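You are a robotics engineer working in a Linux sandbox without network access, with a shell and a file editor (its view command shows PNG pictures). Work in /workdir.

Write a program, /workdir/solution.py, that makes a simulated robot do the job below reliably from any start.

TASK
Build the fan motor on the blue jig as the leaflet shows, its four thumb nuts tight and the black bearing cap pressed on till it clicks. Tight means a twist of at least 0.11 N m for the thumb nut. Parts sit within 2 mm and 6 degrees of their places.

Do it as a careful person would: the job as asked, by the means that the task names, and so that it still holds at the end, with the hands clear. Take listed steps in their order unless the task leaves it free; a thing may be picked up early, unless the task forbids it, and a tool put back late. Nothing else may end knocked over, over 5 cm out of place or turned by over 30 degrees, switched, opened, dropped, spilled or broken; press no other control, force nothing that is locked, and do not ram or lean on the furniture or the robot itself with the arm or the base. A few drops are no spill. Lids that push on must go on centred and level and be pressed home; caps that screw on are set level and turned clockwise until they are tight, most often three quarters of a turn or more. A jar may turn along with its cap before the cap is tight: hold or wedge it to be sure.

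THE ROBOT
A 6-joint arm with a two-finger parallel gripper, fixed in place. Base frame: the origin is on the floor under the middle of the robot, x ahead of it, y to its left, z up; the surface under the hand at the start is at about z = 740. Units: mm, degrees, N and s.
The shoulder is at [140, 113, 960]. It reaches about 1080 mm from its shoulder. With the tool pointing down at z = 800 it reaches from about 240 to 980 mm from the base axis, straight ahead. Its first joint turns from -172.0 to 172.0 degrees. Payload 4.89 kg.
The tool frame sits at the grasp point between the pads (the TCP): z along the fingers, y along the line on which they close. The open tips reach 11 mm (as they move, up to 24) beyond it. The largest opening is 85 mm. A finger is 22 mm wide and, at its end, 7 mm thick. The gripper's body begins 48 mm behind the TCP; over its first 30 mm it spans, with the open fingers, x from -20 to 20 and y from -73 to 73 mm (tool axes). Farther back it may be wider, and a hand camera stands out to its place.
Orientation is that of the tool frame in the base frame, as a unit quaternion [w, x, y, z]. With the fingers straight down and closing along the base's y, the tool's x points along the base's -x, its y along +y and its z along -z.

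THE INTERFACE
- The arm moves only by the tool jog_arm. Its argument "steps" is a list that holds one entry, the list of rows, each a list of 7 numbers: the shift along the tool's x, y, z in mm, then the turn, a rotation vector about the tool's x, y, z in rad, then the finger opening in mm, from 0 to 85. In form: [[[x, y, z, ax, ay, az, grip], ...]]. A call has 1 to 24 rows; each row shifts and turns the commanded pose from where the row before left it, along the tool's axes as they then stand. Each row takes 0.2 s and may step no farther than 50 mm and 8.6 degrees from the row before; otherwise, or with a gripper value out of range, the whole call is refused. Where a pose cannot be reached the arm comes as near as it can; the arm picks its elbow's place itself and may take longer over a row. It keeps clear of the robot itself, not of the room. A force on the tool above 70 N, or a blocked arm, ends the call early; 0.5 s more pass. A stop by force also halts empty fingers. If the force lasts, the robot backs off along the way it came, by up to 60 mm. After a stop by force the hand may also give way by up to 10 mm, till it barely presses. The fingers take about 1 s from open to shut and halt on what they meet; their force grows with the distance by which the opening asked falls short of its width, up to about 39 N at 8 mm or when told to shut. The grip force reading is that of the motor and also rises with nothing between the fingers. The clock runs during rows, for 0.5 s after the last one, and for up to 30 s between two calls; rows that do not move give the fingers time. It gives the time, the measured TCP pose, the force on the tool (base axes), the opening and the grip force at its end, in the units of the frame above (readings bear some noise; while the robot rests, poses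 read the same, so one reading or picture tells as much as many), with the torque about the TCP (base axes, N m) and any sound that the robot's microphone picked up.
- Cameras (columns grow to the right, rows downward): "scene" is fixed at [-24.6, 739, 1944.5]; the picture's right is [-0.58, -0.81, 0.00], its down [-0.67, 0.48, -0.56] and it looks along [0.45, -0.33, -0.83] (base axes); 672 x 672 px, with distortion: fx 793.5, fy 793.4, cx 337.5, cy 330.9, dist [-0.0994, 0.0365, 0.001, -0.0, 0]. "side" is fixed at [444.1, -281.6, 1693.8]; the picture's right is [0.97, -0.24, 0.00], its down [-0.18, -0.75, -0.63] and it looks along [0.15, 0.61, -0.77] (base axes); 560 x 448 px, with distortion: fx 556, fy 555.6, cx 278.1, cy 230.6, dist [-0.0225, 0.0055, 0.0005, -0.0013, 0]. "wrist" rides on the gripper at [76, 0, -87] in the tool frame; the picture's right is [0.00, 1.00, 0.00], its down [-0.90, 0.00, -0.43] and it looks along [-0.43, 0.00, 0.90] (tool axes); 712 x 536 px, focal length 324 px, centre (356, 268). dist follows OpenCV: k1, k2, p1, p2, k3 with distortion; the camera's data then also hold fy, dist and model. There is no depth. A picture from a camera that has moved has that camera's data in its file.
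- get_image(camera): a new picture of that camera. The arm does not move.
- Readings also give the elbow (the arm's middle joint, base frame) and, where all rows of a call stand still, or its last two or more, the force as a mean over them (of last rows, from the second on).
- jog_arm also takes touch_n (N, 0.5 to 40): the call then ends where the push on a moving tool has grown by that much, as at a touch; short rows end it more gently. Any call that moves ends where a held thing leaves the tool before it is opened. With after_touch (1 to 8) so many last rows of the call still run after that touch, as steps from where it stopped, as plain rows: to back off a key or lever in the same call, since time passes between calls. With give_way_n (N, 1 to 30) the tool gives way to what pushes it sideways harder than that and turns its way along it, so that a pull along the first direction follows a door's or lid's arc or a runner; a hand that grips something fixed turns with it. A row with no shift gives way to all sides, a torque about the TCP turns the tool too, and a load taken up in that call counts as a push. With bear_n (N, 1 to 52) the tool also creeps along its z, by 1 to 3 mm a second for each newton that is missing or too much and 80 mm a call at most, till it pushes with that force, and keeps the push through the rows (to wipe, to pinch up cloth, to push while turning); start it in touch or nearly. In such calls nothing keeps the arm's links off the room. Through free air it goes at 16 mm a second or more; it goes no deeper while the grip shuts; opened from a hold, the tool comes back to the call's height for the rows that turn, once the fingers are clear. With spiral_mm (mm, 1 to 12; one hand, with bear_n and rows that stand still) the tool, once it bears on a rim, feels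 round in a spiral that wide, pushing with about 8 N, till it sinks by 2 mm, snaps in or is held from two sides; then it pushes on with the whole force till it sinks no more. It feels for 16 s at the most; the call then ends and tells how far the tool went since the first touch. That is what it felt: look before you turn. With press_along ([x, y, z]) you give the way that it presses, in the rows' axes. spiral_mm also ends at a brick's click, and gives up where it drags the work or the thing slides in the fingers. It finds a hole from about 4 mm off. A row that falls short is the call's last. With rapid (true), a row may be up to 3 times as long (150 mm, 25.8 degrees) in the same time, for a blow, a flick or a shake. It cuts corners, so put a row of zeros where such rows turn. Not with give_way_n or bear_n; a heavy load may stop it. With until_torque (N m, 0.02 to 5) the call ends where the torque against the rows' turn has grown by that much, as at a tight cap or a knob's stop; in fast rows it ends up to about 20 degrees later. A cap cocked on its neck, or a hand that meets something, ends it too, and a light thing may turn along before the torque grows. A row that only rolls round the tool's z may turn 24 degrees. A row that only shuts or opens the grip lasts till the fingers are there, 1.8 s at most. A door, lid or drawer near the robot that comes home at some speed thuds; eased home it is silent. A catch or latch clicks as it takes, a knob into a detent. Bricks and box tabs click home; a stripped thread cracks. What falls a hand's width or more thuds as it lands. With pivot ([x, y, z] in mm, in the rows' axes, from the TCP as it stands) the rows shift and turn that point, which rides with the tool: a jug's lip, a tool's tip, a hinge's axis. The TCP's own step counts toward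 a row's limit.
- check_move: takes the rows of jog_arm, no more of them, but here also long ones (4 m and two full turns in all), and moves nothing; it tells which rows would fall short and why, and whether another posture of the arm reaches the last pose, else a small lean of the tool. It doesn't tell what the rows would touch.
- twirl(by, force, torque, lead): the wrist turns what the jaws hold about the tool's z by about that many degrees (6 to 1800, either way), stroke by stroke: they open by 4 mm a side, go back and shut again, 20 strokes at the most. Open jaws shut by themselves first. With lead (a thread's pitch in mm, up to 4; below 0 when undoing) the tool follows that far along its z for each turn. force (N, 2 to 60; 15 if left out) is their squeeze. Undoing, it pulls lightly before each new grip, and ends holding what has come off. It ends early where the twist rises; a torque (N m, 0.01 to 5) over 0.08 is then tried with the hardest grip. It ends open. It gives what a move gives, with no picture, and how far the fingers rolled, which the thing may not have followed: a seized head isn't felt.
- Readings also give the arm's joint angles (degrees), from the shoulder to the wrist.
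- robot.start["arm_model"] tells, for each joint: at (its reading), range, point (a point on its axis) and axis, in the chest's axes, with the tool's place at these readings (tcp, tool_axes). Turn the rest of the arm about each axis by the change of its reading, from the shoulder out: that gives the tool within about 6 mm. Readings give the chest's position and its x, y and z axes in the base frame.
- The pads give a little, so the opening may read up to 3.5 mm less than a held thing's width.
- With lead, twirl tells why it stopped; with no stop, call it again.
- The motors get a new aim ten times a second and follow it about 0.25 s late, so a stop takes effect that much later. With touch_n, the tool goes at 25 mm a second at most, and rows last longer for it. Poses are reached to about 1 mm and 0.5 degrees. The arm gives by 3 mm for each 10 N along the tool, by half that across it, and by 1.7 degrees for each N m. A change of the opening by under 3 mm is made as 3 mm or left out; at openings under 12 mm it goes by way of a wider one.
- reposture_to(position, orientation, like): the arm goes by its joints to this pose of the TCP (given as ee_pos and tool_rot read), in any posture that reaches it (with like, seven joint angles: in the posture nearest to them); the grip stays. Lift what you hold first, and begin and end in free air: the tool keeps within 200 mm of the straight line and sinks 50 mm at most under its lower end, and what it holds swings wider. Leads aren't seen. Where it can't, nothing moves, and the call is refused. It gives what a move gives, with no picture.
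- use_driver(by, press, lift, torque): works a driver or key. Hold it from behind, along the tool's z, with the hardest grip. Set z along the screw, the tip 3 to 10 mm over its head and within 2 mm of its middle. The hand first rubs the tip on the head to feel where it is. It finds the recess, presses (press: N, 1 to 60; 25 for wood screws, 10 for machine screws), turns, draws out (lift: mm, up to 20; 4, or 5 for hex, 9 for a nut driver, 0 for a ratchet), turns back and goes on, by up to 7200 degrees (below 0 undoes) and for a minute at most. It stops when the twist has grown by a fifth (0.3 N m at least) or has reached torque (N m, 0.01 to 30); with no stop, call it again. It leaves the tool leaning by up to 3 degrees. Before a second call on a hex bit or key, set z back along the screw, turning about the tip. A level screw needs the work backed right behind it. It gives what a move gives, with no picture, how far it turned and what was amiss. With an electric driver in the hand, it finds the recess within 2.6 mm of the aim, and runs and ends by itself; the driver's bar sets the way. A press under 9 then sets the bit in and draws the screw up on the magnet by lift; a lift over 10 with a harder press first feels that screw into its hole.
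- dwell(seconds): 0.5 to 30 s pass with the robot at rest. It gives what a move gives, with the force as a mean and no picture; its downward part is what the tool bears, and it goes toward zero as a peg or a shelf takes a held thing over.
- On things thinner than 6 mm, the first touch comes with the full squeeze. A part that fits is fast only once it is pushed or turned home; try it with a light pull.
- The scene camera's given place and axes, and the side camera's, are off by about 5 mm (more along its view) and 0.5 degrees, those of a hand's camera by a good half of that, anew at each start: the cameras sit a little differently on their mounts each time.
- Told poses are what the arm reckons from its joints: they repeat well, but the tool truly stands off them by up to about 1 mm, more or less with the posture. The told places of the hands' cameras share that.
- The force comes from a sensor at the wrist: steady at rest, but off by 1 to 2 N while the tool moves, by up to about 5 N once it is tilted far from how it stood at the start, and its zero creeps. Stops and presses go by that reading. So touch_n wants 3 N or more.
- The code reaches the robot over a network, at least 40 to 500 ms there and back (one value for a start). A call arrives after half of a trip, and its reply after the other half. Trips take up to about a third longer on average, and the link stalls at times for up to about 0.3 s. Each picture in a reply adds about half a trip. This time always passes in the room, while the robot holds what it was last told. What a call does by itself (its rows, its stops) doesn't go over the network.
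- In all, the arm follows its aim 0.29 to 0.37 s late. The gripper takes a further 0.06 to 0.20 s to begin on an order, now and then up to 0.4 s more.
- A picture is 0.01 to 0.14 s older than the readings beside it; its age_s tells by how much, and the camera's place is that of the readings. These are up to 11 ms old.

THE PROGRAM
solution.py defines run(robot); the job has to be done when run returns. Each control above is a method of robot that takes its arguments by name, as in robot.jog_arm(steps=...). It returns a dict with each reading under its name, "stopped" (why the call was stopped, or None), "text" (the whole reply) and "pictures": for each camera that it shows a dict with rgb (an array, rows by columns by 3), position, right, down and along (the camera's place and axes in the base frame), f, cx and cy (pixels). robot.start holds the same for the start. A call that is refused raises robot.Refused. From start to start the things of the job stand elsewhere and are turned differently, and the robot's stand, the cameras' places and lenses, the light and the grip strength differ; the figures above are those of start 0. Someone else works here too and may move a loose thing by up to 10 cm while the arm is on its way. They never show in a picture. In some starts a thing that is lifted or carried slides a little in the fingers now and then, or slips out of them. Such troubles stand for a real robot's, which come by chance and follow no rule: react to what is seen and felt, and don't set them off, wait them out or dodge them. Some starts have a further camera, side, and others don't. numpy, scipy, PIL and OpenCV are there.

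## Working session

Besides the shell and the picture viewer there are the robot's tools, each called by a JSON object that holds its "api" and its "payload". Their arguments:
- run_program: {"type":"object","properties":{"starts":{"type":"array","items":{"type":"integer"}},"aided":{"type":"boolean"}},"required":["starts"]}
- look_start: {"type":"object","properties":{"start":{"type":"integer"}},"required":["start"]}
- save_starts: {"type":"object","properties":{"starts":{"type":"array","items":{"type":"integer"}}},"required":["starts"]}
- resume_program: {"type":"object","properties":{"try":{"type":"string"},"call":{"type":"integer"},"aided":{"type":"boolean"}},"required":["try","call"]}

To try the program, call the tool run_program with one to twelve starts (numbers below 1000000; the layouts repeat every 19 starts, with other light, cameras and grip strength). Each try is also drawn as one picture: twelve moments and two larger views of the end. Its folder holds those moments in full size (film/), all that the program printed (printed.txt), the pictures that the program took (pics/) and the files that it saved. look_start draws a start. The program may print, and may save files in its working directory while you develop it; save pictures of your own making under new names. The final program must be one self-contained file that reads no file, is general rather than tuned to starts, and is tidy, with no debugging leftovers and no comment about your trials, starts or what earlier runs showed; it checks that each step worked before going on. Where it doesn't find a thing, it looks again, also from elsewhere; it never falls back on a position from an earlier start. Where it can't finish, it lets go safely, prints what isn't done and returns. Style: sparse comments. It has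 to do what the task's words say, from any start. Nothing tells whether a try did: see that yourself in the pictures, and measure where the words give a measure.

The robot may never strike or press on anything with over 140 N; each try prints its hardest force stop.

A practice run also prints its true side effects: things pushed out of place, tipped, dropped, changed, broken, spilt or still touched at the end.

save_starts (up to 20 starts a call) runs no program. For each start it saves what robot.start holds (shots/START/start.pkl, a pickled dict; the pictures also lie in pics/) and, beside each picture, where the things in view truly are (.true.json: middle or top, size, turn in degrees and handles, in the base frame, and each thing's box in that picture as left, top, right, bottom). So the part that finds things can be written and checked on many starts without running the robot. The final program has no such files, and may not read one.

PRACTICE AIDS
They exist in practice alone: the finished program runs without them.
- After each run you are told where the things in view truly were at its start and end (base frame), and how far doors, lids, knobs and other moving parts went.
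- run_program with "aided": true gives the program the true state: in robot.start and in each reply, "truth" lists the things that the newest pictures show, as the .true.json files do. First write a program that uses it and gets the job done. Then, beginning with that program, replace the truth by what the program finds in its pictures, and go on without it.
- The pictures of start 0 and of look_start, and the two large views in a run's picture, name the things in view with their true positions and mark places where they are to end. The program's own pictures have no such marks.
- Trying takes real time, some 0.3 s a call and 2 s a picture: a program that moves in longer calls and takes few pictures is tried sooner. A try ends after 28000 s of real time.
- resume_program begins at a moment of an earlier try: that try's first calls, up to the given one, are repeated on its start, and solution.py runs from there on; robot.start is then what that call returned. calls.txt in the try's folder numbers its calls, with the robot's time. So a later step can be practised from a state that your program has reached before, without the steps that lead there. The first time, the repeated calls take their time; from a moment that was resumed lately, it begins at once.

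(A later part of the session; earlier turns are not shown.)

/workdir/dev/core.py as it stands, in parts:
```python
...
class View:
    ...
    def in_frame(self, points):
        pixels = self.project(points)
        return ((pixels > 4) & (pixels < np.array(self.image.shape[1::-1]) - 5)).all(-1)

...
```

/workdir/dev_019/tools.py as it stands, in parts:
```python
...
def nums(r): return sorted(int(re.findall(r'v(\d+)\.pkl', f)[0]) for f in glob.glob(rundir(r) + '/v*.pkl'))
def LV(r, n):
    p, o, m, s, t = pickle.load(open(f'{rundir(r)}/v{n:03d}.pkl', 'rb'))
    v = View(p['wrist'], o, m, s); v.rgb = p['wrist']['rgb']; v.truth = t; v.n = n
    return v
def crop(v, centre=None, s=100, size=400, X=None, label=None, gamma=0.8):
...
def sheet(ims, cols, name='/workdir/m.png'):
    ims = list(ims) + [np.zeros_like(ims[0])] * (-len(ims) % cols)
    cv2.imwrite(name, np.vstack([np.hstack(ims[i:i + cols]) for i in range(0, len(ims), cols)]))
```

```bash
cd /workdir; for d in runs/021_*; do echo "== $d"; grep -E "HEARD|LOST|NOT SEATED|go stop|truth|in hand -([2-9]|1[0-9])|stock" $d/log.txt | tail -n +3 | cut -c1-210; done
```

```text
== runs/021_start13
  HEARD 268 ['snap']
== runs/021_start14
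<132>  in hand -6.0 0.63 58.0 40.6 [true [892.0, 313.0] foot 121.7 yaw -90.0 tilt 1]
  go stop stopped in row 3: the held thing left the tool; the commanded pose is  [31.7   0.12  3.53]
<134>  in hand -10.0 0.13 17.6 1.6 [true [927.0, 276.0] foot -22.3 yaw 97.0 tilt 167]
  LOST [851.4 314.6 911.5]  [true [927.0, 276.0] foot -22.3 yaw 97.0 tilt 167]
== runs/021_start15
  LOST [818.8 215.8 845.2]  [true [819.0, 216.0] foot 57.2 yaw -99.0 tilt 1]
== runs/021_start16
  HEARD 24 ['thud']
  go stop stopped in row 19: the held thing left the tool; the commanded pose is [ 0.55  0.12 -0.02]
<25>  in hand -29.0 0.09 47.3 0.0 [true [816.0, 276.0] foot -21.4 yaw -115.0 tilt 95]
  LOST [742.3 265.3 902.4] thud [true [816.0, 276.0] foot -21.4 yaw -115.0 tilt 95]
<29>  stock [('stat', 671, 474), ('ring', 592, 553)]
  truth [([816.0, 276.0, 767.0], [736.0, 799.0], 95)]
<31>  stock [('nut', 574, 20), ('nut', 574, -42), ('nut', 574, 82), ('slee', 706, 82), ('bush', 640, 83), ('roto', 706, 20), ('nut', 640, -42), ('bush', 640, 21), ('cap', 706, -42)]
<33>  stock [('shie', 679, 570), ('stat', 671, 474), ('ring', 591, 553), ('ring', 551, 604)]
<35>  stock [('slee', 706, 82), ('nut', 574, 82), ('bush', 640, 82)]
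<37>  stock [('bush', 639, 83), ('nut', 573, 82)]
<39>  stock [('nut', 573, 20), ('bush', 640, 20), ('bush', 640, 83), ('nut', 574, 82), ('nut', 574, -42)]
<41>  stock [('shie', 679, 569), ('ring', 591, 553), ('ring', 551, 604), ('stat', 670, 474)]
<43>  stock [('bush', 640, 20), ('nut', 640, -42), ('roto', 706, 21), ('nut', 574, 20), ('nut', 574, -42), ('cap', 706, -42)]
<45>  stock [('stat', 402, -256), ('nut', 574, -42), ('nut', 574, 20), ('nut', 640, -42), ('stat', 402, -319)]
<47>  stock [('shie', 679, 570), ('ring', 591, 553), ('ring', 551, 604), ('stat', 671, 475)]
<49>  stock [('ring', 551, 604), ('ring', 591, 553), ('shie', 679, 570), ('stat', 402, 824)]
== runs/021_start17
<209>  stock [('bush', 547, -3), ('cap', 656, -92)]
  HEARD 237 ['snap']
== runs/021_start18
  LOST [769.7 266.  845. ]  [true [770.0, 266.0] foot 57.5 yaw -102.0 tilt 0]
== runs/021_start2
  HEARD 236 ['snap']
== runs/021_start3
<195>  stock [('ring', 567, 546)]
  LOST [671.2 215.4 845.3]  [true [671.0, 215.0] foot 57.1 yaw -100.0 tilt 0]
== runs/021_start4
  go stop stopped in row 5: the held thing left the tool; the commanded pose is  [66.99 20.09 48.28]
<121>  in hand -9.75 0.08 8.8 0.7 [true [834.0, 584.0] foot -12.7 yaw -102.0 tilt 0]
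  LOST [828.4 578.8 861.2]  [true [834.0, 584.0] foot -12.7 yaw -102.0 tilt 0]
<125>  stock [('shie', 834, 584), ('ring', 717, 633)]
  truth [([834.0, 584.0, 754.0], [744.0, 765.0], 0)]
<176>  stock [('bush', 790, 69), ('nut', 802, 105), ('nut', 724, 7), ('nut', 790, 7)]
<236>  stock [('ring', 717, 633)]
  NOT SEATED
  HEARD 279 ['snap']
== runs/021_start6
<151>  stock [('nut', 625, -113), ('nut', 659, 13), ('bush', 690, -50), ('nut', 691, -112)]
  LOST [720.7 215.6 844.7]  [true [721.0, 216.0] foot 57.5 yaw -94.0 tilt 0]
== runs/021_start8
  LOST [818.9 264.  845.2]  [true [819.0, 264.0] foot 57.2 yaw -100.0 tilt 0]
== runs/021_start9
  HEARD 231 ['snap']
```

```bash
cd /workdir; for s in 13 4; do echo "== $s"; grep -vE "above|  down|gripped|stock" runs/021_start$s/log.txt | sed 's/\[true/[/' | cut -c1-150 | awk '/--- step 7/{f=1} /--- step 11/{f=0} {if(!f || 1) print}' | head -120; done | cut -c1-140 | head -130; echo; tail -22 runs/021_start18/log.txt | head -12 | cut -c1-160
```

```text
== 13
<2><4><6><8><10><12>jig [818.48 314.89 757.18   0.23] mount [ 1.07 -0.68 -0.68] [-0.03 -0.11 -0.47] share 0.46 shift [-0.71  0.1   0.01]
<14><16><18><20><22><24>jig [742.89 315.11 756.81  14.52] mount [ 0.17  0.56 -0.02] [ 0.21 -0.03 -0.24] share 0.93 shift [-0.71 -0.12  0.07]
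--- step 0 call 24 t 42.2
<37>  in hand 0.25 0.45 58.0 29.4 [ [813.0, 333.0] foot 119.3 yaw -75.0 tilt 0]
  motor [-0.11  0.19  0.   -0.01] 0.98
  lowered [0.73 0.21 0.53] [-0.2 -0.5  0.3]
<43>  seated [ 0.73  0.15  0.   -0.26] 0.77 [ 32.71   0.09 126.19] [ [744.0, 316.0] foot 1.3 yaw -76.0 tilt 0]
--- step 1 call 43 t 77.5
<52>  in hand -0.25 0.33 19.5 3.6 [ [813.0, 334.0] foot 115.3 yaw -69.0 tilt 0]
  motor [-0.09  0.06  0.   -0.25] 0.93
  lowered [ 0.22 -0.15  0.22] [-0.4  0.2  0.9]
<58>  seated [ 0.29 -1.02  0.    0.  ] 0.86 [ 42.89   0.27 189.3 ] [ [744.0, 315.0] foot 4.3 yaw -69.0 tilt 0]
--- step 2 call 58 t 98.1
<67>  in hand -1.0 0.76 17.2 29.5 [ [813.0, 333.0] foot 108.3 yaw -60.0 tilt 0]
  motor [ 0.09 -0.43  0.    0.03] 0.93
  lowered [ 0.45 -0.31  0.41] [ 0.4 -0.5  0.7]
<73>  seated [-2.48 -0.75  0.    0.  ] 0.6 [ 21.22   0.75 112.92] [ [744.0, 315.0] foot 4.3 yaw -60.0 tilt 0]
--- step 3 call 73 t 118.9
<82>  in hand -0.25 0.4 58.0 29.3 [ [804.0, 504.0] foot 31.3 yaw -85.0 tilt 0]
  set down [803.06 503.73 743.04   5.2 ] [-0.73 -0.44  0.34] stopped in row 2: the force on the tool  [ [803.0, 504.0] foot -12.7 yaw -85.0 
<94>  in hand 0.0 0.5 58.0 29.4 [ [814.0, 333.0] foot 115.3 yaw -75.0 tilt 0]
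  motor [ 0.02 -0.64  0.   -0.  ] 0.94
  lowered [0.59 0.32 0.44] [-0.3 -0.3 -2.2]
<100>  seated [0.78 0.56 0.   0.28] 0.34 [18.01  0.89 97.37] [ [745.0, 315.0] foot 15.3 yaw -75.0 tilt 0]
--- step 4 call 100 t 160.4
<109>  in hand -0.5 0.79 7.5 30.0 [ [813.0, 333.0] foot 81.3 yaw -76.0 tilt 0]
  motor [ 1.21 -0.07 14.    0.21] 0.84
  lowered [0.77 0.51 0.74] [-0.7 -0.2  0.4]
<115>  seated [ 0.51 -0.05  0.    0.  ] 0.5 [25.87  0.2  94.91] [ [745.0, 315.0] foot 4.3 yaw -76.0 tilt 0]
--- step 5 call 115 t 182.1
<124>  in hand 0.0 0.66 14.8 30.1 [ [814.0, 334.0] foot 128.3 yaw -76.0 tilt 1]
  motor [ 1.17 -0.   14.    0.23] 0.84
  shaft [ 0.5  -0.25  0.  ] 0.75
  lowered [ 0.98 -0.45  0.41] [-0.4 -0.4  0.9]
<130>  seated [0.74 0.13 0.   0.  ] 0.6 [  4.16   0.74 114.32] [ [745.0, 315.0] foot 43.3 yaw -76.0 tilt 0]
--- step 6 call 130 t 203.6
<139>  in hand 0.0 0.67 58.0 29.4 [ [771.0, 551.0] foot 32.3 yaw -85.0 tilt 0]
  set down [771.17 551.11 743.04   5.11] [-0.13 -0.02  0.11]  [ [771.0, 552.0] foot -12.7 yaw -85.0 tilt 0]
<151>  in hand 0.0 0.6 58.0 29.2 [ [815.0, 334.0] foot 127.3 yaw -75.0 tilt 0]
  motor [ 1.41 -0.31 14.    0.07] 0.83
  shaft [ 0.5 -0.5  0. ] 0.66
  lowered [-0.2   0.15 22.03] [-0.2 -0.2 -0.8]
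  pushed [ 0.1   0.25 13.73] [-1.3  0.2  0.1]
  spiral [-0.6  -0.45  0.43] [-0.3 -0.1  1.5] stopped in row 3: it sank and 
<160>  seated [-0.36 -0.28  0.    0.13] 0.59 [ 36.24   0.14 118.58] [ [745.0, 315.0] foot 43.3 yaw -75.0 tilt 0]
--- step 7 call 160 t 251.9
<169>  in hand -0.25 0.72 18.0 29.8 [ [814.0, 333.0] foot 128.3 yaw -58.0 tilt 0]
  motor [ 0.87 -1.15 42.    0.13] 0.9
  lowered [-0.19  0.78 -0.24] [0.2 1.4 0. ]
<176>  seated [2.88 1.47 0.   0.  ] 0.57 [ 40.14   0.77 104.27] [ [772.0, 299.0] foot 62.3 yaw -151.0 tilt 0]
--- step 8 call 176 t 276.2
<185>  in hand -0.25 0.72 18.8 29.5 [ [813.0, 333.0] foot 127.3 yaw -75.0 tilt 0]
  motor [ 0.88 -0.72 42.   -0.16] 0.82
  lowered [-0.17  0.23  0.12] [-0.2 -0.3  0.7]
<192>  seated [2.42 1.57 0.   0.  ] 0.75 [ 40.39   0.76 113.59] [ [716.0, 332.0] foot 62.3 yaw -168.0 tilt 0]
--- step 9 call 192 t 299.4
<201>  in hand -0.5 0.72 18.8 29.8 [ [814.0, 333.0] foot 128.3 yaw -76.0 tilt 0]
  motor [ 1.17 -0.58 42.   -0.12] 0.74
  lowered [-0.79  0.24  0.05] [-1.2 -0.2  0.7]
<208>  seated [2.78 1.1  0.   0.  ] 0.6 [ 40.18   0.77 108.38] [ [761.0, 343.0] foot 62.3 yaw -78.0 tilt 0]
--- step 10 call 208 t 323.6
<217>  in hand -0.25 0.71 18.8 30.1 [ [814.0, 333.0] foot 127.3 yaw -76.0 tilt 0]
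  motor [ 0.9  -0.72 42.   -0.2 ] 0.67
  lowered [0.12 0.23 1.39] [-1.3  0.5 -0.6]
<224>  seated [3.24 0.58 0.   0.  ] 0.61 [39.02  0.78 97.79] [ [728.0, 287.0] foot 62.3 yaw -79.0 tilt 0]
--- step 11 call 224 t 348.5
<233>  in hand -0.75 0.38 19.2 3.0 [ [814.0, 333.0] foot 128.3 yaw -66.0 tilt 0]
  motor [ 1.07 -0.83 42.    0.15] 0.57
  shaft [1.   0.25 0.  ] 0.61
  lowered [ 0.14  0.89 -0.46] [ 0.1 -0.1  0.7]
<240>  seated [0.2  0.12 0.   0.  ] 0.57 [ 42.29   0.28 163.79] [ [745.0, 315.0] foot 58.3 yaw -66.0 tilt 0]
--- step 12 call 240 t 374.0
<249>  in hand -0.75 0.75 18.0 29.5 [ [815.0, 334.0] foot 128.3 yaw -75.0 tilt 0]
  motor [ 0.87 -0.62 42.    0.15] 0.57
  shaft [0.75 0.   0.  ] 0.5
  lowered [1.03 0.02 0.12] [ 0.1 -0.2  1.2]
<255>  seated [-2.34 -0.94  0.    0.  ] 0.33 [22.77  0.76 90.46] [ [745.0, 315.0] foot 58.3 yaw -75.0 tilt 0]
--- step 13 call 255 t 395.9
<264>  in hand 0.25 0.69 32.0 30.1 [ [814.0, 333.0] foot 128.3 yaw -67.0 tilt 0]
  motor [ 1.11 -0.69 42.    0.08] 0.58
  shaft [0.75 0.25 0.  ] 0.67
  lowered [0.23 0.53 1.11] [ 0.2 -0.5  1.7]
  HEARD 268 ['snap']
   pressed -0.29 [-0.5 -0.5  1. ] snap
<272>  seated [0.36 0.44 0.   0.  ] 0.4 [31.47  0.14 29.13] [ [745.0, 315.0] foot 58.3 yaw -66.0 tilt 0]
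--- step 14 call 272 t 421.9
== 4
<2><4><6><8><10><12>jig [819.64 314.29 756.84  -0.18] mount [ 2.22 -0.49 -0.85] [-0.05 -0.03 -0.09] share 0.92 shift [-0.6  -0.28  0.17]
--- step 0 call 12 t 24.3
<25>  in hand 0.0 0.36 58.1 21.6 [ [891.0, 314.0] foot 119.3 yaw -90.0 tilt 0]
  motor [ 0.03  0.24  0.   -0.02] 0.81
  lowered [ 0.8  -0.04  4.98] [-0.4  0.1 -1.7]
  pushed [ 0.8  -0.24 -0.12] [ 1.1 -0.3  0.7]
<32>  seated [ 0.71 -0.63  0.    0.71] 0.75 [ 35.32   0.13 160.66] [ [820.0, 315.0] foot 1.3 yaw -89.0 tilt 0]
--- step 1 call 32 t 64.4
<41>  in hand -0.25 0.42 19.1 2.0 [ [892.0, 315.0] foot 116.3 yaw -105.0 tilt 0]
  motor [-0.31  0.04  0.    0.7 ] 0.95
  lowered [ 0.9  -0.13 -0.09] [0.  0.  0.5]
<48>  seated [ 0.79 -0.9   0.    0.  ] 0.93 [ 42.3    0.25 246.84] [ [820.0, 314.0] foot 4.3 yaw -105.0 tilt 0]
--- step 2 call 48 t 92.8
<57>  in hand -0.5 0.81 18.0 22.3 [ [891.0, 315.0] foot 110.3 yaw -89.0 tilt 0]
  motor [ 0.23 -0.37  0.    0.02] 0.96
  lowered [0.24 0.28 9.6 ] [ 0.1  0.2 -0.5]
  pushed [0.24 0.48 0.5 ] [0.1 0.4 0.8]
<64>  seated [ 0.1 -0.1  0.   0. ] 0.73 [ 20.1    0.76 131.47] [ [820.0, 315.0] foot 4.3 yaw -91.0 tilt 0]
--- step 3 call 64 t 118.3
<73>  in hand 0.0 0.53 58.1 21.6 [ [893.0, 314.0] foot 115.3 yaw -90.0 tilt 0]
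  motor [ 0.12 -0.23  0.    0.  ] 0.96
  lowered [ 0.74  0.13 33.58] [ 0.3 -0.1 -2.2]
  pushed [ 0.44  0.43 32.28] [ 0.2  0.  -4. ]
  spiral [-1.36 -0.67  0.48] [ 1.4  1.4 -2. ] stopped in row 3: it sank and 
<81>  seated [-0.88 -0.76  0.    0.13] 0.58 [15.46  0.85 94.84] [ [819.0, 314.0] foot 15.3 yaw -90.0 tilt 0]
--- step 4 call 81 t 153.3
<90>  in hand -1.0 0.88 7.7 21.7 [ [892.0, 315.0] foot 81.3 yaw -90.0 tilt 0]
  motor [-0.45 -0.49 14.    0.14] 0.86
  lowered [0.86 0.24 0.26] [-0.4 -0.2  0.3]
<96>  seated [ 0.44 -0.61  0.    0.  ] 0.5 [ 25.85   0.19 117.42] [ [820.0, 315.0] foot 4.3 yaw -90.0 tilt 0]
--- step 5 call 96 t 178.2
<105>  in hand -0.25 0.72 14.7 21.6 [ [891.0, 315.0] foot 128.3 yaw -90.0 tilt 0]
  motor [-0.65 -0.59 14.    0.17] 0.85
  shaft [0.25 0.5  0.  ] 0.68
  lowered [ 0.95 -0.39  0.31] [0.3 0.1 0.7]
<112>  seated [ 0.92 -0.32  0.    0.  ] 0.65 [  4.63   0.75 138.  ] [ [819.0, 314.0] foot 43.3 yaw -90.0 tilt 0]
--- step 6 call 112 t 204.8
  go stop stopped in row 5: the held thing left the tool; the commanded pose is  [66.99 20.09 48.28]
<121>  in hand -9.75 0.08 8.8 0.7 [ [834.0, 584.0] foot -12.7 yaw -102.0 tilt 0]
  LOST [828.4 578.8 861.2]  [ [834.0, 584.0] foot -12.7 yaw -102.0 tilt 0]
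  truth [([834.0, 584.0, 754.0], [744.0, 765.0], 0)]
<134>  in hand 0.0 0.64 58.1 21.4 [ [774.0, 549.0] foot 31.3 yaw -102.0 tilt 0]

  File "solution.py", line 990, in install
    fastened = self.put(step)
  File "solution.py", line 916, in put
    elif self.lower(step, step.seat, yaw, first):
         ~~~~~~~~~~^^^^^^^^^^^^^^^^^^^^^^^^^^^^^
  File "solution.py", line 891, in lower
    short = self.push_down(part, goal[2], 5)
  File "solution.py", line 879, in push_down
    raise Lost()
<run_path>.Lost

During handling of the above exception, another exception occurred:
```

```bash
cd /workdir; cat > t10.py <<'E'
exec(open('dev/tools.py').read())
ims=[]
for r,name in (('021s14','front end shield'),('021s16','rear end shield')):
    k=0
    for n in nums(r):
        try: v=LV(r,n)
        except KeyError: continue
        t=[t for t in v.truth if t['name']==name and t['tilt']>30]
        if t and v.in_frame(np.array([t[0]['centre']]))[0] and k<4:
            if k==0: print(t[0])
            ims.append(crop(v,t[0]['centre'],70,300)); k+=1
    ims+= [np.zeros_like(ims[0])]*(4-k)
sheet(ims,4)
E
python3 t10.py; grep -B1 "left the tool" runs/021_start18/calls.log runs/021_start8/calls.log -h | cut -c1-330; grep -h "left the tool" runs/021_start18/calls.log | sed 's/.*stopped/stopped/'; tail -n 22 runs/021_start18/calls.log | grep -v "get_image\|taken" | cut -c1-250 | head -8
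```

```text
{'name': 'front end shield', 'centre': [927.0, 276.0, 754.0], 'size': [58.0, 58.0, 21.0], 'yaw': 97.0, 'tilt': 167, 'foot_top_z': [735.0, 773.0]}
{'name': 'rear end shield', 'centre': [816.0, 276.0, 767.0], 'size': [58.0, 58.0, 65.0], 'yaw': -115.0, 'tilt': 95, 'foot_top_z': [736.0, 799.0]}
#201 jog_arm {'steps': [[[18.25, 0.16, 1.03, 0.0, -0.0, -0.0, 19.0], [18.25, 0.17, 1.02, 0.0, -0.0, -0.0, 19.0], [18.25, 0.17, 1.02, 0.0, -0.0, -0.0, 19.0], [18.25, 0.18, 1.01, 0.0, -0.0, -0.0, 19.0], [0.0, -0.0, 5.0, -0.0, -0.0, 0.0, 19.0]]]}
   t: 292.1 | ee_pos: [769.4, 266.1, 905.5] | tool_rot: [-0.002, 0.003, 1.0, 0.0] | force: [-0.3, -0.6, -0.1] | wrist_torque: [0.09, -0.07, 0.0] | gripper_width: 20.0 | grasp_force: 2.0 | joint angles: [10.4, 40.8, 0.0, 69.1, 109.8, 90.0, 10.7] | elb
#202 jog_arm {'steps': [[[-0.01, 0.0, 31.75, 0.0, 0.0, 0.0, 19.0], [-0.01, 0.0, 31.75, 0.0, 0.0, 0.0, 19.0]]], 'touch_n': 5}
   t: 295.7 | ee_pos: [769.7, 266.0, 845.0] | tool_rot: [-0.002, 0.003, 1.0, 0.0] | force: [-0.2, -0.1, 0.3] | wrist_torque: [0.02, -0.05, 0.02] | gripper_width: 17.6 | grasp_force: 8.2 | joint angles: [10.4, 44.3, 0.0, 72.5, 116.7, 90.0, 10.7] | elb
#203 jog_arm {'steps': [[[0.0, 0.0, 0.0, 0.0, 0.0, 0.0, 28.0]]]}
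   t: 297.3 | ee_pos: [769.7, 265.9, 845.0] | tool_rot: [-0.001, 0.003, 1.0, 0.0] | force: [-0.2, -0.1, 0.3] | mean force: [-0.07, -0.07, 0.2] | wrist_torque: [0.02, -0.06, 0.01] | gripper_width: 28.4 | grasp_force: 0.1 | joint angles: [10.4, 44.3, 0
#204 jog_arm {'steps': [[[0.01, -0.0, -28.74, 0.0, 0.0, 0.0, 28.0], [0.01, -0.0, -28.74, 0.0, 0.0, 0.0, 28.0]]]}
   t: 298.4 | ee_pos: [769.4, 265.9, 901.7] | tool_rot: [0.0, 0.003, 1.0, 0.0] | force: [0.2, 0.1, -0.7] | wrist_torque: [-0.03, 0.0, -0.01] | gripper_width: 28.4 | grasp_force: 0.0 | joint angles: [10.4, 40.9, 0.0, 69.6, 110.5, 90.0, 10.7] | elbow: 
```

View /workdir/m.png

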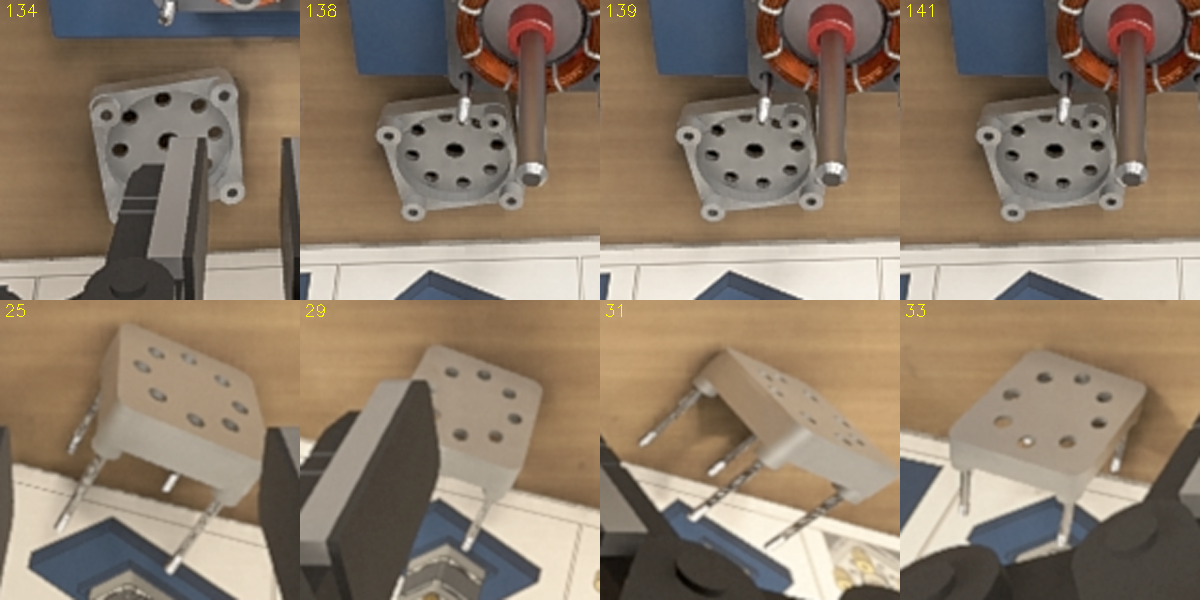

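```bash
cd /workdir; ls; wc -l dev/*.py; cat mk.sh; cat dev/core.py
```

```text
cam.py
dev
dev_019
lib.py
m.png
m004.npy
m2.png
mk.sh
pics
runs
shots
solution.py
start0
t1.py
t10.py
t11.py
t2.py
t3.py
t4.py
t5.py
t6.py
t7.py
t8.py
t9.py
vis.py
   14 dev/cl.py
  444 dev/core.py
    5 dev/ed.py
   63 dev/harness.py
  391 dev/job.py
  173 dev/parts.py
    5 dev/quick.py
   25 dev/tools.py
    5 dev/x1.py
   19 dev/x2.py
   14 dev/x3.py
    5 dev/x4.py
 1163 total
#!/bin/bash
# usage: mk.sh RESUME STOP [extra.py]
cd /workdir
{ cat dev/core.py dev/parts.py dev/job.py dev/harness.py; echo "RESUME = $1"; echo "STOP = $2"; if [ -n "$3" ]; then cat $3; else echo "def EXTRA(job): pass"; fi; } > solution.py
python3 -c "import ast;ast.parse(open('solution.py').read())"
"""Builds the fan motor on the blue jig, following the leaflet's twelve steps."""
import re
from collections import namedtuple

import cv2
import numpy as np
from scipy.optimize import least_squares
from scipy.spatial.transform import Rotation

# The hand camera's nominal place and axes in the tool frame.
MOUNT = np.array([76.25, 0.0, -86.5])
MOUNT_AXES = np.array([[0, 1, 0], [-0.90274, 0, -0.43019], [-0.43019, 0, 0.90274]])
UP = np.array([0.0, 0.0, 1.0])
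WRIST_LEVER = 242.0
GIVE = np.array([0.15, 0.15, 0.3])
FIRST_JOINT = np.array([60.0, 0.0, 960.0])
NOMINAL_TABLE = 740.0

JIG_HALF = (54.8, 74.7)
JIG_HEIGHT = 17.7
TRAY_FLOOR = 4.0
STUD = 23.0
STUD_TOP = 65.0
SHAFT_TOP = 111.0
NUT_START = 61.2
FELT_GRIP = 19.0
STROKE = 95.0
TIGHT = 0.19


class Trouble(Exception):
    """The job can't go on."""


class Lost(Exception):
    """The part has left the fingers."""


# ---------------------------------------------------------------- geometry

def turn(degrees):
    c, s = np.cos(np.radians(degrees)), np.sin(np.radians(degrees))
    return np.array([[c, -s, 0], [s, c, 0], [0, 0, 1]])


def attitude(yaw, lean=0.0):
    """The tool's axes with the fingers down, their tips swung away from the camera's side by lean."""
    c, s = np.cos(np.radians(lean)), np.sin(np.radians(lean))
    return turn(yaw) @ np.array([[-c, 0, s], [0, 1, 0], [-s, 0, -c]])


def yaw_of(axes):
    return float(np.degrees(np.arctan2(-axes[0, 1], axes[1, 1])))


def wrap(angle, period):
    return (angle + period / 2) % period - period / 2


def at(xy, z):
    return np.array([xy[0], xy[1], z], float)


def in_work_area(place):
    return place[0] > 300 and np.linalg.norm(place[:2] - FIRST_JOINT[:2]) < 1100


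def reaches(target, axes):
    """Whether the arm gets to a pose with its elbow still a little bent."""
    wrist = target - WRIST_LEVER * axes[:, 2] - FIRST_JOINT
    radius = np.linalg.norm(wrist[:2])
    pitch = np.arctan2(axes[:2, 2] @ wrist[:2] / radius, -axes[2, 2])
    return np.hypot(np.sqrt(radius ** 2 - 134 ** 2) - 100 * np.cos(pitch), wrist[2] - 100 * np.sin(pitch)) < 812


def drawn_in(target, axes):
    """The target, brought nearer to the first joint as far as the arm needs it."""
    inward = at(FIRST_JOINT - target, 0) / np.linalg.norm((FIRST_JOINT - target)[:2])
    return next((target + way * inward for way in range(0, 400, 2) if reaches(target + way * inward, axes)), target)


def tip_reach(opening):
    return float(np.interp(opening, [0, 15, 25, 40, 60, 72, 85], [24, 24.4, 24, 22.6, 18.9, 15.7, 11]))


# A curve is an array of rows (point, tangent).

def circle(radius, z, centre=(0, 0), count=48):
    a = np.arange(count) * 2 * np.pi / count
    return np.column_stack([centre[0] + radius * np.cos(a), centre[1] + radius * np.sin(a), np.full(count, z),
                            -np.sin(a), np.cos(a), np.zeros(count)])


def line(a, b, count):
    along = np.subtract(b, a) / np.linalg.norm(np.subtract(b, a))
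    return np.hstack([np.linspace(a, b, count), np.tile(along, (count, 1))])


def rectangle(a, b, z, corner, count=20):
    return np.vstack([line((a, corner - b, z), (a, b - corner, z), count),
                      line((a - corner, b, z), (corner - a, b, z), count),
                      line((-a, b - corner, z), (-a, corner - b, z), count),
                      line((corner - a, -b, z), (a - corner, -b, z), count)])


def holes(pitch_radius, radius, z, number, first):
    return np.vstack([circle(radius, z, turn(first + 360 * i / number)[:2, 0] * pitch_radius, 10)
                      for i in range(number)])


def moved(curve, axes, origin):
    return np.hstack([curve[:, :3] @ axes.T + origin, curve[:, 3:] @ axes.T])


def placed(curve, pose):
    return moved(curve, turn(pose[3]), pose[:3])


# ---------------------------------------------------------------- pictures

def grain_of(image):
    """Each pixel's edge direction as a doubled angle, with a length near 1 on a clear edge."""
    dx, dy = (cv2.Sobel(image, cv2.CV_32F, *order, scale=0.125) for order in ((1, 0), (0, 1)))
    grain = np.dstack([(dx * dx - dy * dy).sum(2), 2 * (dx * dy).sum(2)])
    return grain / ((dx * dx + dy * dy).sum(2, keepdims=True) + 60)


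class View:
    """A picture of the hand camera, with the tool's pose and the camera's corrected pose."""

    def __init__(self, picture, opening, mount, shift):
        self.image = cv2.GaussianBlur(picture['rgb'].astype(np.float32), (0, 0), 0.6)
        self.grain = grain_of(self.image)
        self.focal = picture['f']
        self.centre = np.array([picture['cx'], picture['cy']]) - 0.5
        self.opening = opening
        u, _, vt = np.linalg.svd(np.array([picture['right'], picture['down'], picture['along']], float))
        self.tool_axes = (u @ vt).T @ MOUNT_AXES
        self.tool = np.array(picture['position'], float) - self.tool_axes @ MOUNT - shift
        self.remount(mount)

    def remount(self, mount):
        self.eye = self.tool + self.tool_axes @ (MOUNT + mount[:3])
        self.axes = MOUNT_AXES @ Rotation.from_rotvec(mount[3:]).as_matrix().T @ self.tool_axes.T

    def project(self, points):
        q = (points - self.eye) @ self.axes.T
        return q[..., :2] / np.maximum(q[..., 2:], 1.0) * self.focal + self.centre

    def sample(self, pixels, image=None):
        pixels = pixels.astype(np.float32)
        return cv2.remap(self.image if image is None else image, pixels[..., 0], pixels[..., 1], cv2.INTER_CUBIC)

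    def in_frame(self, points):
        pixels = self.project(points)
        return ((pixels > 4) & (pixels < np.array(self.image.shape[1::-1]) - 5)).all(-1)

    def shows(self, points):
        """Which points lie in the picture and aren't behind the fingers."""
        inside = self.in_frame(points)
        eye = (self.eye - self.tool) @ self.tool_axes
        ray = (points - self.tool) @ self.tool_axes - eye
        gap, tip = self.opening / 2, tip_reach(self.opening)
        for x, depth in ((11, tip - 2), (0, tip + 1), (-11, tip - 8)):
            share = (x - eye[0]) / np.minimum(ray[..., 0], -1e-6)
            y, z = np.abs(eye[1] + share * ray[..., 1]), eye[2] + share * ray[..., 2]
            finger = (y > gap - 0.5) & (y < gap + 13) & (z < depth)
            links = ((y > gap - 0.5) & (z < tip - 36)) | (z < -42)
            inside &= ~((finger | links) & (share < 1))
        return inside

    def plan(self, centre, half, step):
        """The level plane through centre as seen from above: colours, and the places they belong to."""
        grid = np.arange(-half, half + step / 2, step)
        places = np.stack(np.broadcast_arrays(centre[0] + grid[:, None], centre[1] + grid, centre[2]), -1)
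        return np.clip(self.sample(self.project(places)), 0, 255), places

    def edges(self, curve, reach, masked=True):
        """The strongest edge across each point of a curve: pixels, normals, weights."""
        pixels = self.project(curve[:, :3])
        along = self.project(curve[:, :3] + 0.1 * curve[:, 3:]) - pixels
        along /= np.linalg.norm(along, axis=1, keepdims=True) + 1e-9
        normal = np.column_stack([-along[:, 1], along[:, 0]])
        offsets = np.arange(-reach - 1, reach + 1.01, 0.25)
        across = pixels[:, None] + offsets[:, None] * normal[:, None]
        profile = sum(self.sample(across + k * along[:, None]) for k in (-1, 0, 1)) / 3
        slope = np.linalg.norm(profile[:, 4:] - profile[:, :-4], axis=2)
        best = np.clip(slope.argmax(1), 2, slope.shape[1] - 3)
        a, b, c = (slope[np.arange(len(curve)), best + k] for k in (-2, 0, 2))
        offset = offsets[best + 2] + np.clip(0.25 * (a - c) / np.minimum(a - 2 * b + c, -1e-6), -0.5, 0.5)
        weight = ((b > a) & (b > c) & (b > 3)) * np.minimum(b / 12, 1)
        if masked:
            weight = weight * self.shows(curve[:, :3])
        return pixels + offset[:, None] * normal, normal, weight

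    def match(self, curve, shifts):
        """For each shift of a curve, how well the picture's edges run along it: 0 by chance, 1 at best."""
        points = curve[:, :3] + np.reshape(shifts, (-1, 1, 3))
        pixels = self.project(points)
        along = (self.project(points + 0.1 * curve[:, 3:]) - pixels) @ [1, 1j]
        across = -(along / (np.abs(along) + 1e-9)) ** 2
        grain = self.sample(pixels, self.grain)
        seen = self.shows(points)
        agreement = (grain[..., 0] * across.real + grain[..., 1] * across.imag) * seen
        return agreement.sum(1) / np.maximum(seen.sum(1), len(curve) / 2)

    def misfit(self, curve, edges):
        pixels, normal, _ = edges
        return ((self.project(curve[:, :3]) - pixels) * normal).sum(1)


def fit(views, curve_of, guess, reaches=(5, 3, 2, 1.5)):
    """Fits curve_of(parameters) to the views' edges. Gives the parameters and the share of the curve found."""
    values = np.array(guess, float)
    for reach in reaches:
        found = [view.edges(curve_of(values), reach) for view in views]
        start = values.copy()

        def residuals(trial):
            curve = curve_of(trial)
            return np.concatenate([e[2] * v.misfit(curve, e) for v, e in zip(views, found)] + [0.05 * (trial - start)])

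        values = least_squares(residuals, values, loss='cauchy', f_scale=max(0.4, reach / 4), max_nfev=20).x
    curve = curve_of(values)
    good = sum(((np.abs(v.misfit(curve, e)) < 0.9) & (e[2] > 0)).sum() for v, e in zip(views, found))
    seen = sum(v.shows(curve[:, :3]).sum() for v in views)
    return values, good / max(seen, len(curve) * len(views) / 3)


def fit_pose(views, curve, pose, free, reaches=(5, 3, 2, 1.5)):
    """Fits the entries free of a level pose (x, y, z, yaw)."""
    def pose_of(values):
        full = np.array(pose, float)
        full[free] = values
        return full

    values, share = fit(views, lambda v: placed(curve, pose_of(v)), np.array(pose, float)[free], reaches)
    return pose_of(values), share


def patches(mask, places, step):
    """For each patch of a plan's mask: its area, and the corners of the rectangle round it."""
    mask = cv2.morphologyEx(mask.astype(np.uint8), cv2.MORPH_OPEN, np.ones((3, 3), np.uint8))
    return [(cv2.contourArea(c) * step ** 2, cv2.boxPoints(cv2.minAreaRect(c))[:, ::-1] * step + places[0, 0, :2])
            for c in cv2.findContours(mask, cv2.RETR_EXTERNAL, cv2.CHAIN_APPROX_NONE)[0]]


def blue_plates(colours, places, step):
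    """The poses of the blue patches in a plan that have the size of the jig's top, the likeliest first."""
    blueness = (colours[..., 2] - colours[..., :2].max(-1)) / (colours.sum(-1) + 30)
    plates = []
    for doubt, limit in enumerate((0.08, 0.05, 0.02, 0.0)):
        for area, box in patches(blueness > limit, places, step):
            short, long = sorted((box[1] - box[0], box[2] - box[1]), key=np.linalg.norm)
            error = abs(np.linalg.norm(short) - 2 * JIG_HALF[0]) + abs(np.linalg.norm(long) - 2 * JIG_HALF[1])
            yaw = wrap(np.degrees(np.arctan2(short[1], short[0])), 180)
            if error < 45 and area > 10000:
                plates.append((error + 3 * doubt, np.array([*box.mean(0), places[0, 0, 2], yaw])))
    return [pose for _, pose in sorted(plates, key=lambda plate: plate[0])]


def green_trays(colours, places, step):
    greenness = (colours[..., 1] - colours[..., [0, 2]].max(-1)) / (colours.sum(-1) + 30)
    return [box for area, box in patches(greenness > 0.025, places, step) if 8000 < area < 80000]


def fixed_plan(picture, z):
    """What a fixed camera shows of the level plane at z in front of the robot, as from above."""
    grid = np.arange(-900, 900, 3.0)
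    places = np.stack(np.broadcast_arrays(grid[grid > -450, None] + 600, grid + 150, z), -1)
    axes = np.array([picture['right'], picture['down'], picture['along']], float)
    q = (places - picture['position']) @ axes.T
    q = q[..., :2] / np.maximum(q[..., 2:], 1.0)
    r2 = np.minimum((q ** 2).sum(-1, keepdims=True), 1.0)
    k1, k2 = picture.get('dist', (0, 0))[:2]
    pixels = (q * (1 + k1 * r2 + k2 * r2 ** 2) * picture['f'] + [picture['cx'], picture['cy']]).astype(np.float32)
    return cv2.remap(picture['rgb'].astype(np.float32), pixels[..., 0], pixels[..., 1], cv2.INTER_LINEAR), places, 3.0


JIG_OUTLINE = rectangle(*JIG_HALF, -0.8, 5, 30)


def pad_outline(opening):
    """The light flanks of the two finger pads, in the tool frame."""
    gap, back = opening / 2, tip_reach(opening) - 37.4
    return np.vstack([line((11, side * (gap + y), back + 2), (11, side * (gap + y), back + 22), 14)
                      for side in (-1, 1) for y in (1.3, 6.6)]
                     + [line((11, side * (gap + 2.6), back), (11, side * (gap + 5.3), back), 6) for side in (-1, 1)])


def calibrate(views, guesses):
    """Finds how the camera sits on its mount, and the jig's pose, from views of the jig and of the open fingers."""
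    found = [view.edges(placed(JIG_OUTLINE, fit_pose([view], JIG_OUTLINE, guess, [0, 1, 2, 3], (8, 5, 3))[0]), 3)
             for view, guess in zip(views, guesses)]
    values = np.concatenate([np.zeros(6), np.mean(guesses, 0)])
    pads = pad_outline(views[0].opening)
    pads_in = [moved(pads, view.tool_axes, view.tool) for view in views]
    found_pads = []

    def residuals(trial):
        curve = placed(JIG_OUTLINE, trial[6:])
        out = [trial[:6] * [0.02, 0.02, 0.02 if found_pads else 5, 10, 10, 10]]
        for view in views:
            view.remount(trial[:6])
        out += [e[2] * v.misfit(curve, e) for v, e in zip(views, found)]
        out += [0.5 * e[2] * v.misfit(c, e) for v, c, e in zip(views, pads_in, found_pads)]
        return np.concatenate(out)

    def solve(start):
        result = least_squares(residuals, start, loss='cauchy', f_scale=0.5, x_scale='jac').x
        residuals(result)
        return result

    def lowered(depth):
        return values + depth * (np.eye(10)[2] - np.eye(10)[8])

    def pad_score(depth):
        residuals(lowered(depth))
        edges = [v.edges(c, 2, False) for v, c in zip(views, pads_in)]
        return sum((e[2] * np.exp(-v.misfit(c, e) ** 2)).sum() for v, c, e in zip(views, pads_in, edges))

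    values = solve(values)
    # The camera's height on the hand shows only in the fingers.
    values = lowered(max(np.arange(-15, 15.1, 0.5), key=pad_score))
    residuals(values)
    for reach in (3, 2):
        found = [view.edges(placed(JIG_OUTLINE, values[6:]), reach) for view in views]
        found_pads = [view.edges(curve, reach, False) for view, curve in zip(views, pads_in)]
        values = solve(values)
    share = fit_pose(views, JIG_OUTLINE, values[6:], [0, 1], (1.5,))[1]
    return values[:6], values[6:], share


# ---------------------------------------------------------------- the arm

class Hand:
    """Moves the arm. The joints go in steps of about 1 mm at the tool, so the commanded pose is kept track of."""

    def __init__(self, robot):
        self.robot = robot
        self.reading = robot.start
        self.grip = 85.0
        self.mount = np.zeros(6)
        self.shift = np.zeros(3)
        self.heard = ''
        self.resync()

    @property
    def position(self):
        return np.array(self.reading['ee_pos'], float)

    @property
    def axes(self):
        w, x, y, z = self.reading['tool_rot']
        return Rotation.from_quat([x, y, z, w]).as_matrix()

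    @property
    def yaw(self):
        return yaw_of(self.aim_axes)

    @property
    def opening(self):
        return self.reading['gripper_width']

    @property
    def force(self):
        return np.array(self.reading['force'], float)

    def resync(self):
        self.aim, self.aim_axes = self.position - GIVE * self.force, self.axes

    def jog(self, rows, **options):
        """Runs rows of shift, turn and, if given, opening. Gives the reason of a stop, or ''."""
        for first in range(0, len(rows), 24):
            batch = np.array([[*row, self.grip][:7] for row in rows[first:first + 24]], float)
            self.reading = self.robot.jog_arm(steps=[batch.tolist()], **options)
            self.grip = batch[-1, 6]
            self.heard += ' '.join(re.findall('heard: (.*)', self.reading['text']))
            stop = self.reading['stopped'] or ''
            start = self.aim
            for row in batch:
                self.aim = self.aim + self.aim_axes @ row[:3]
                self.aim_axes = self.aim_axes @ Rotation.from_rotvec(row[3:6]).as_matrix()
            if stop:
                way = self.aim - start
                self.aim = start + way * ((self.position - start) @ way) / max(way @ way, 1.0)
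            error = self.position - self.aim
            twist = Rotation.from_matrix(self.aim_axes.T @ self.axes).as_rotvec()
            drifted = np.linalg.norm(error) > (12 if self.force[2] > 3 else 5) or np.linalg.norm(twist) > 0.03
            if drifted or 'the measured one' in stop or 'out of reach' in self.reading['text'] or 'bear_n' in options:
                self.resync()
            elif not options and np.linalg.norm(self.force[:2]) < 2.5 and self.force[2] < 2:
                trust = min(0.4, np.abs(batch[:, :3]).sum() / 400)
                self.aim = self.aim + trust * error
                self.aim_axes = self.aim_axes @ Rotation.from_rotvec(0.5 * trust * twist).as_matrix()
            if stop:
                return stop
        return ''

    def rows_to(self, *targets, yaw, lean=0.0, stride=45.0):
        """Rows through the targets in straight lines; the turn to yaw and lean is made on the widest leg."""
        axes = self.aim_axes
        angles = np.array([self.yaw, -np.degrees(np.arcsin(axes[2, 0]))])
        legs = np.diff([self.aim, *targets], axis=0)
        widest = np.argmax(np.linalg.norm(legs[:, :2], axis=1))
        rows = []
        for i, leg in enumerate(legs):
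            swing = ([yaw, lean] - angles) * (i == widest)
            count = int(max(1, np.ceil(np.linalg.norm(leg) / stride), np.ceil(np.linalg.norm(swing) / 8)))
            for _ in range(count):
                angles += swing / count
                twist = Rotation.from_matrix(axes.T @ attitude(*angles)).as_rotvec()
                twist *= min(1, 0.148 / (np.linalg.norm(twist) + 1e-9))
                rows.append([*(axes.T @ leg / count), *twist])
                axes = axes @ Rotation.from_rotvec(twist).as_matrix()
        return rows

    def move(self, *targets, yaw, lean=0.0, stride=45.0, **options):
        return self.jog(self.rows_to(*targets, yaw=yaw, lean=lean, stride=stride), **options)

    def rise(self, height, stride=45.0, **options):
        """Straight up, or down if height is negative, without turning."""
        count = int(max(1, np.ceil(abs(height) / stride)))
        return self.jog([[*(self.aim_axes[2] * height / count), 0, 0, 0]] * count, **options)

    def trim(self, target):
        """Takes out what the first joint's steps leave sideways, by a slight swing at the wrist."""
        arm = turn(self.reading['joint angles'][0])
        miss = (target - self.position) @ arm[:, 1]
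        if 0.4 < abs(miss) < 1.5:
            self.jog([[*(self.aim_axes.T @ arm[:, 1] * miss), *(self.aim_axes.T @ arm[:, 0] * miss / WRIST_LEVER)]])

        return self.jog([[0, 0, 0, 0, 0, 0, np.clip(opening, 0, 85)]])

    def look(self):
        picture = self.robot.get_image(camera='wrist')['pictures']['wrist']
        return View(picture, self.opening, self.mount, self.shift)


def rolling(degrees, opening):
    """Rows that turn the tool clockwise as seen from above."""
    count = int(max(1, np.ceil(abs(degrees) / 23.9)))
    return [[0, 0, 0, 0, 0, np.radians(degrees / count), opening]] * count
```

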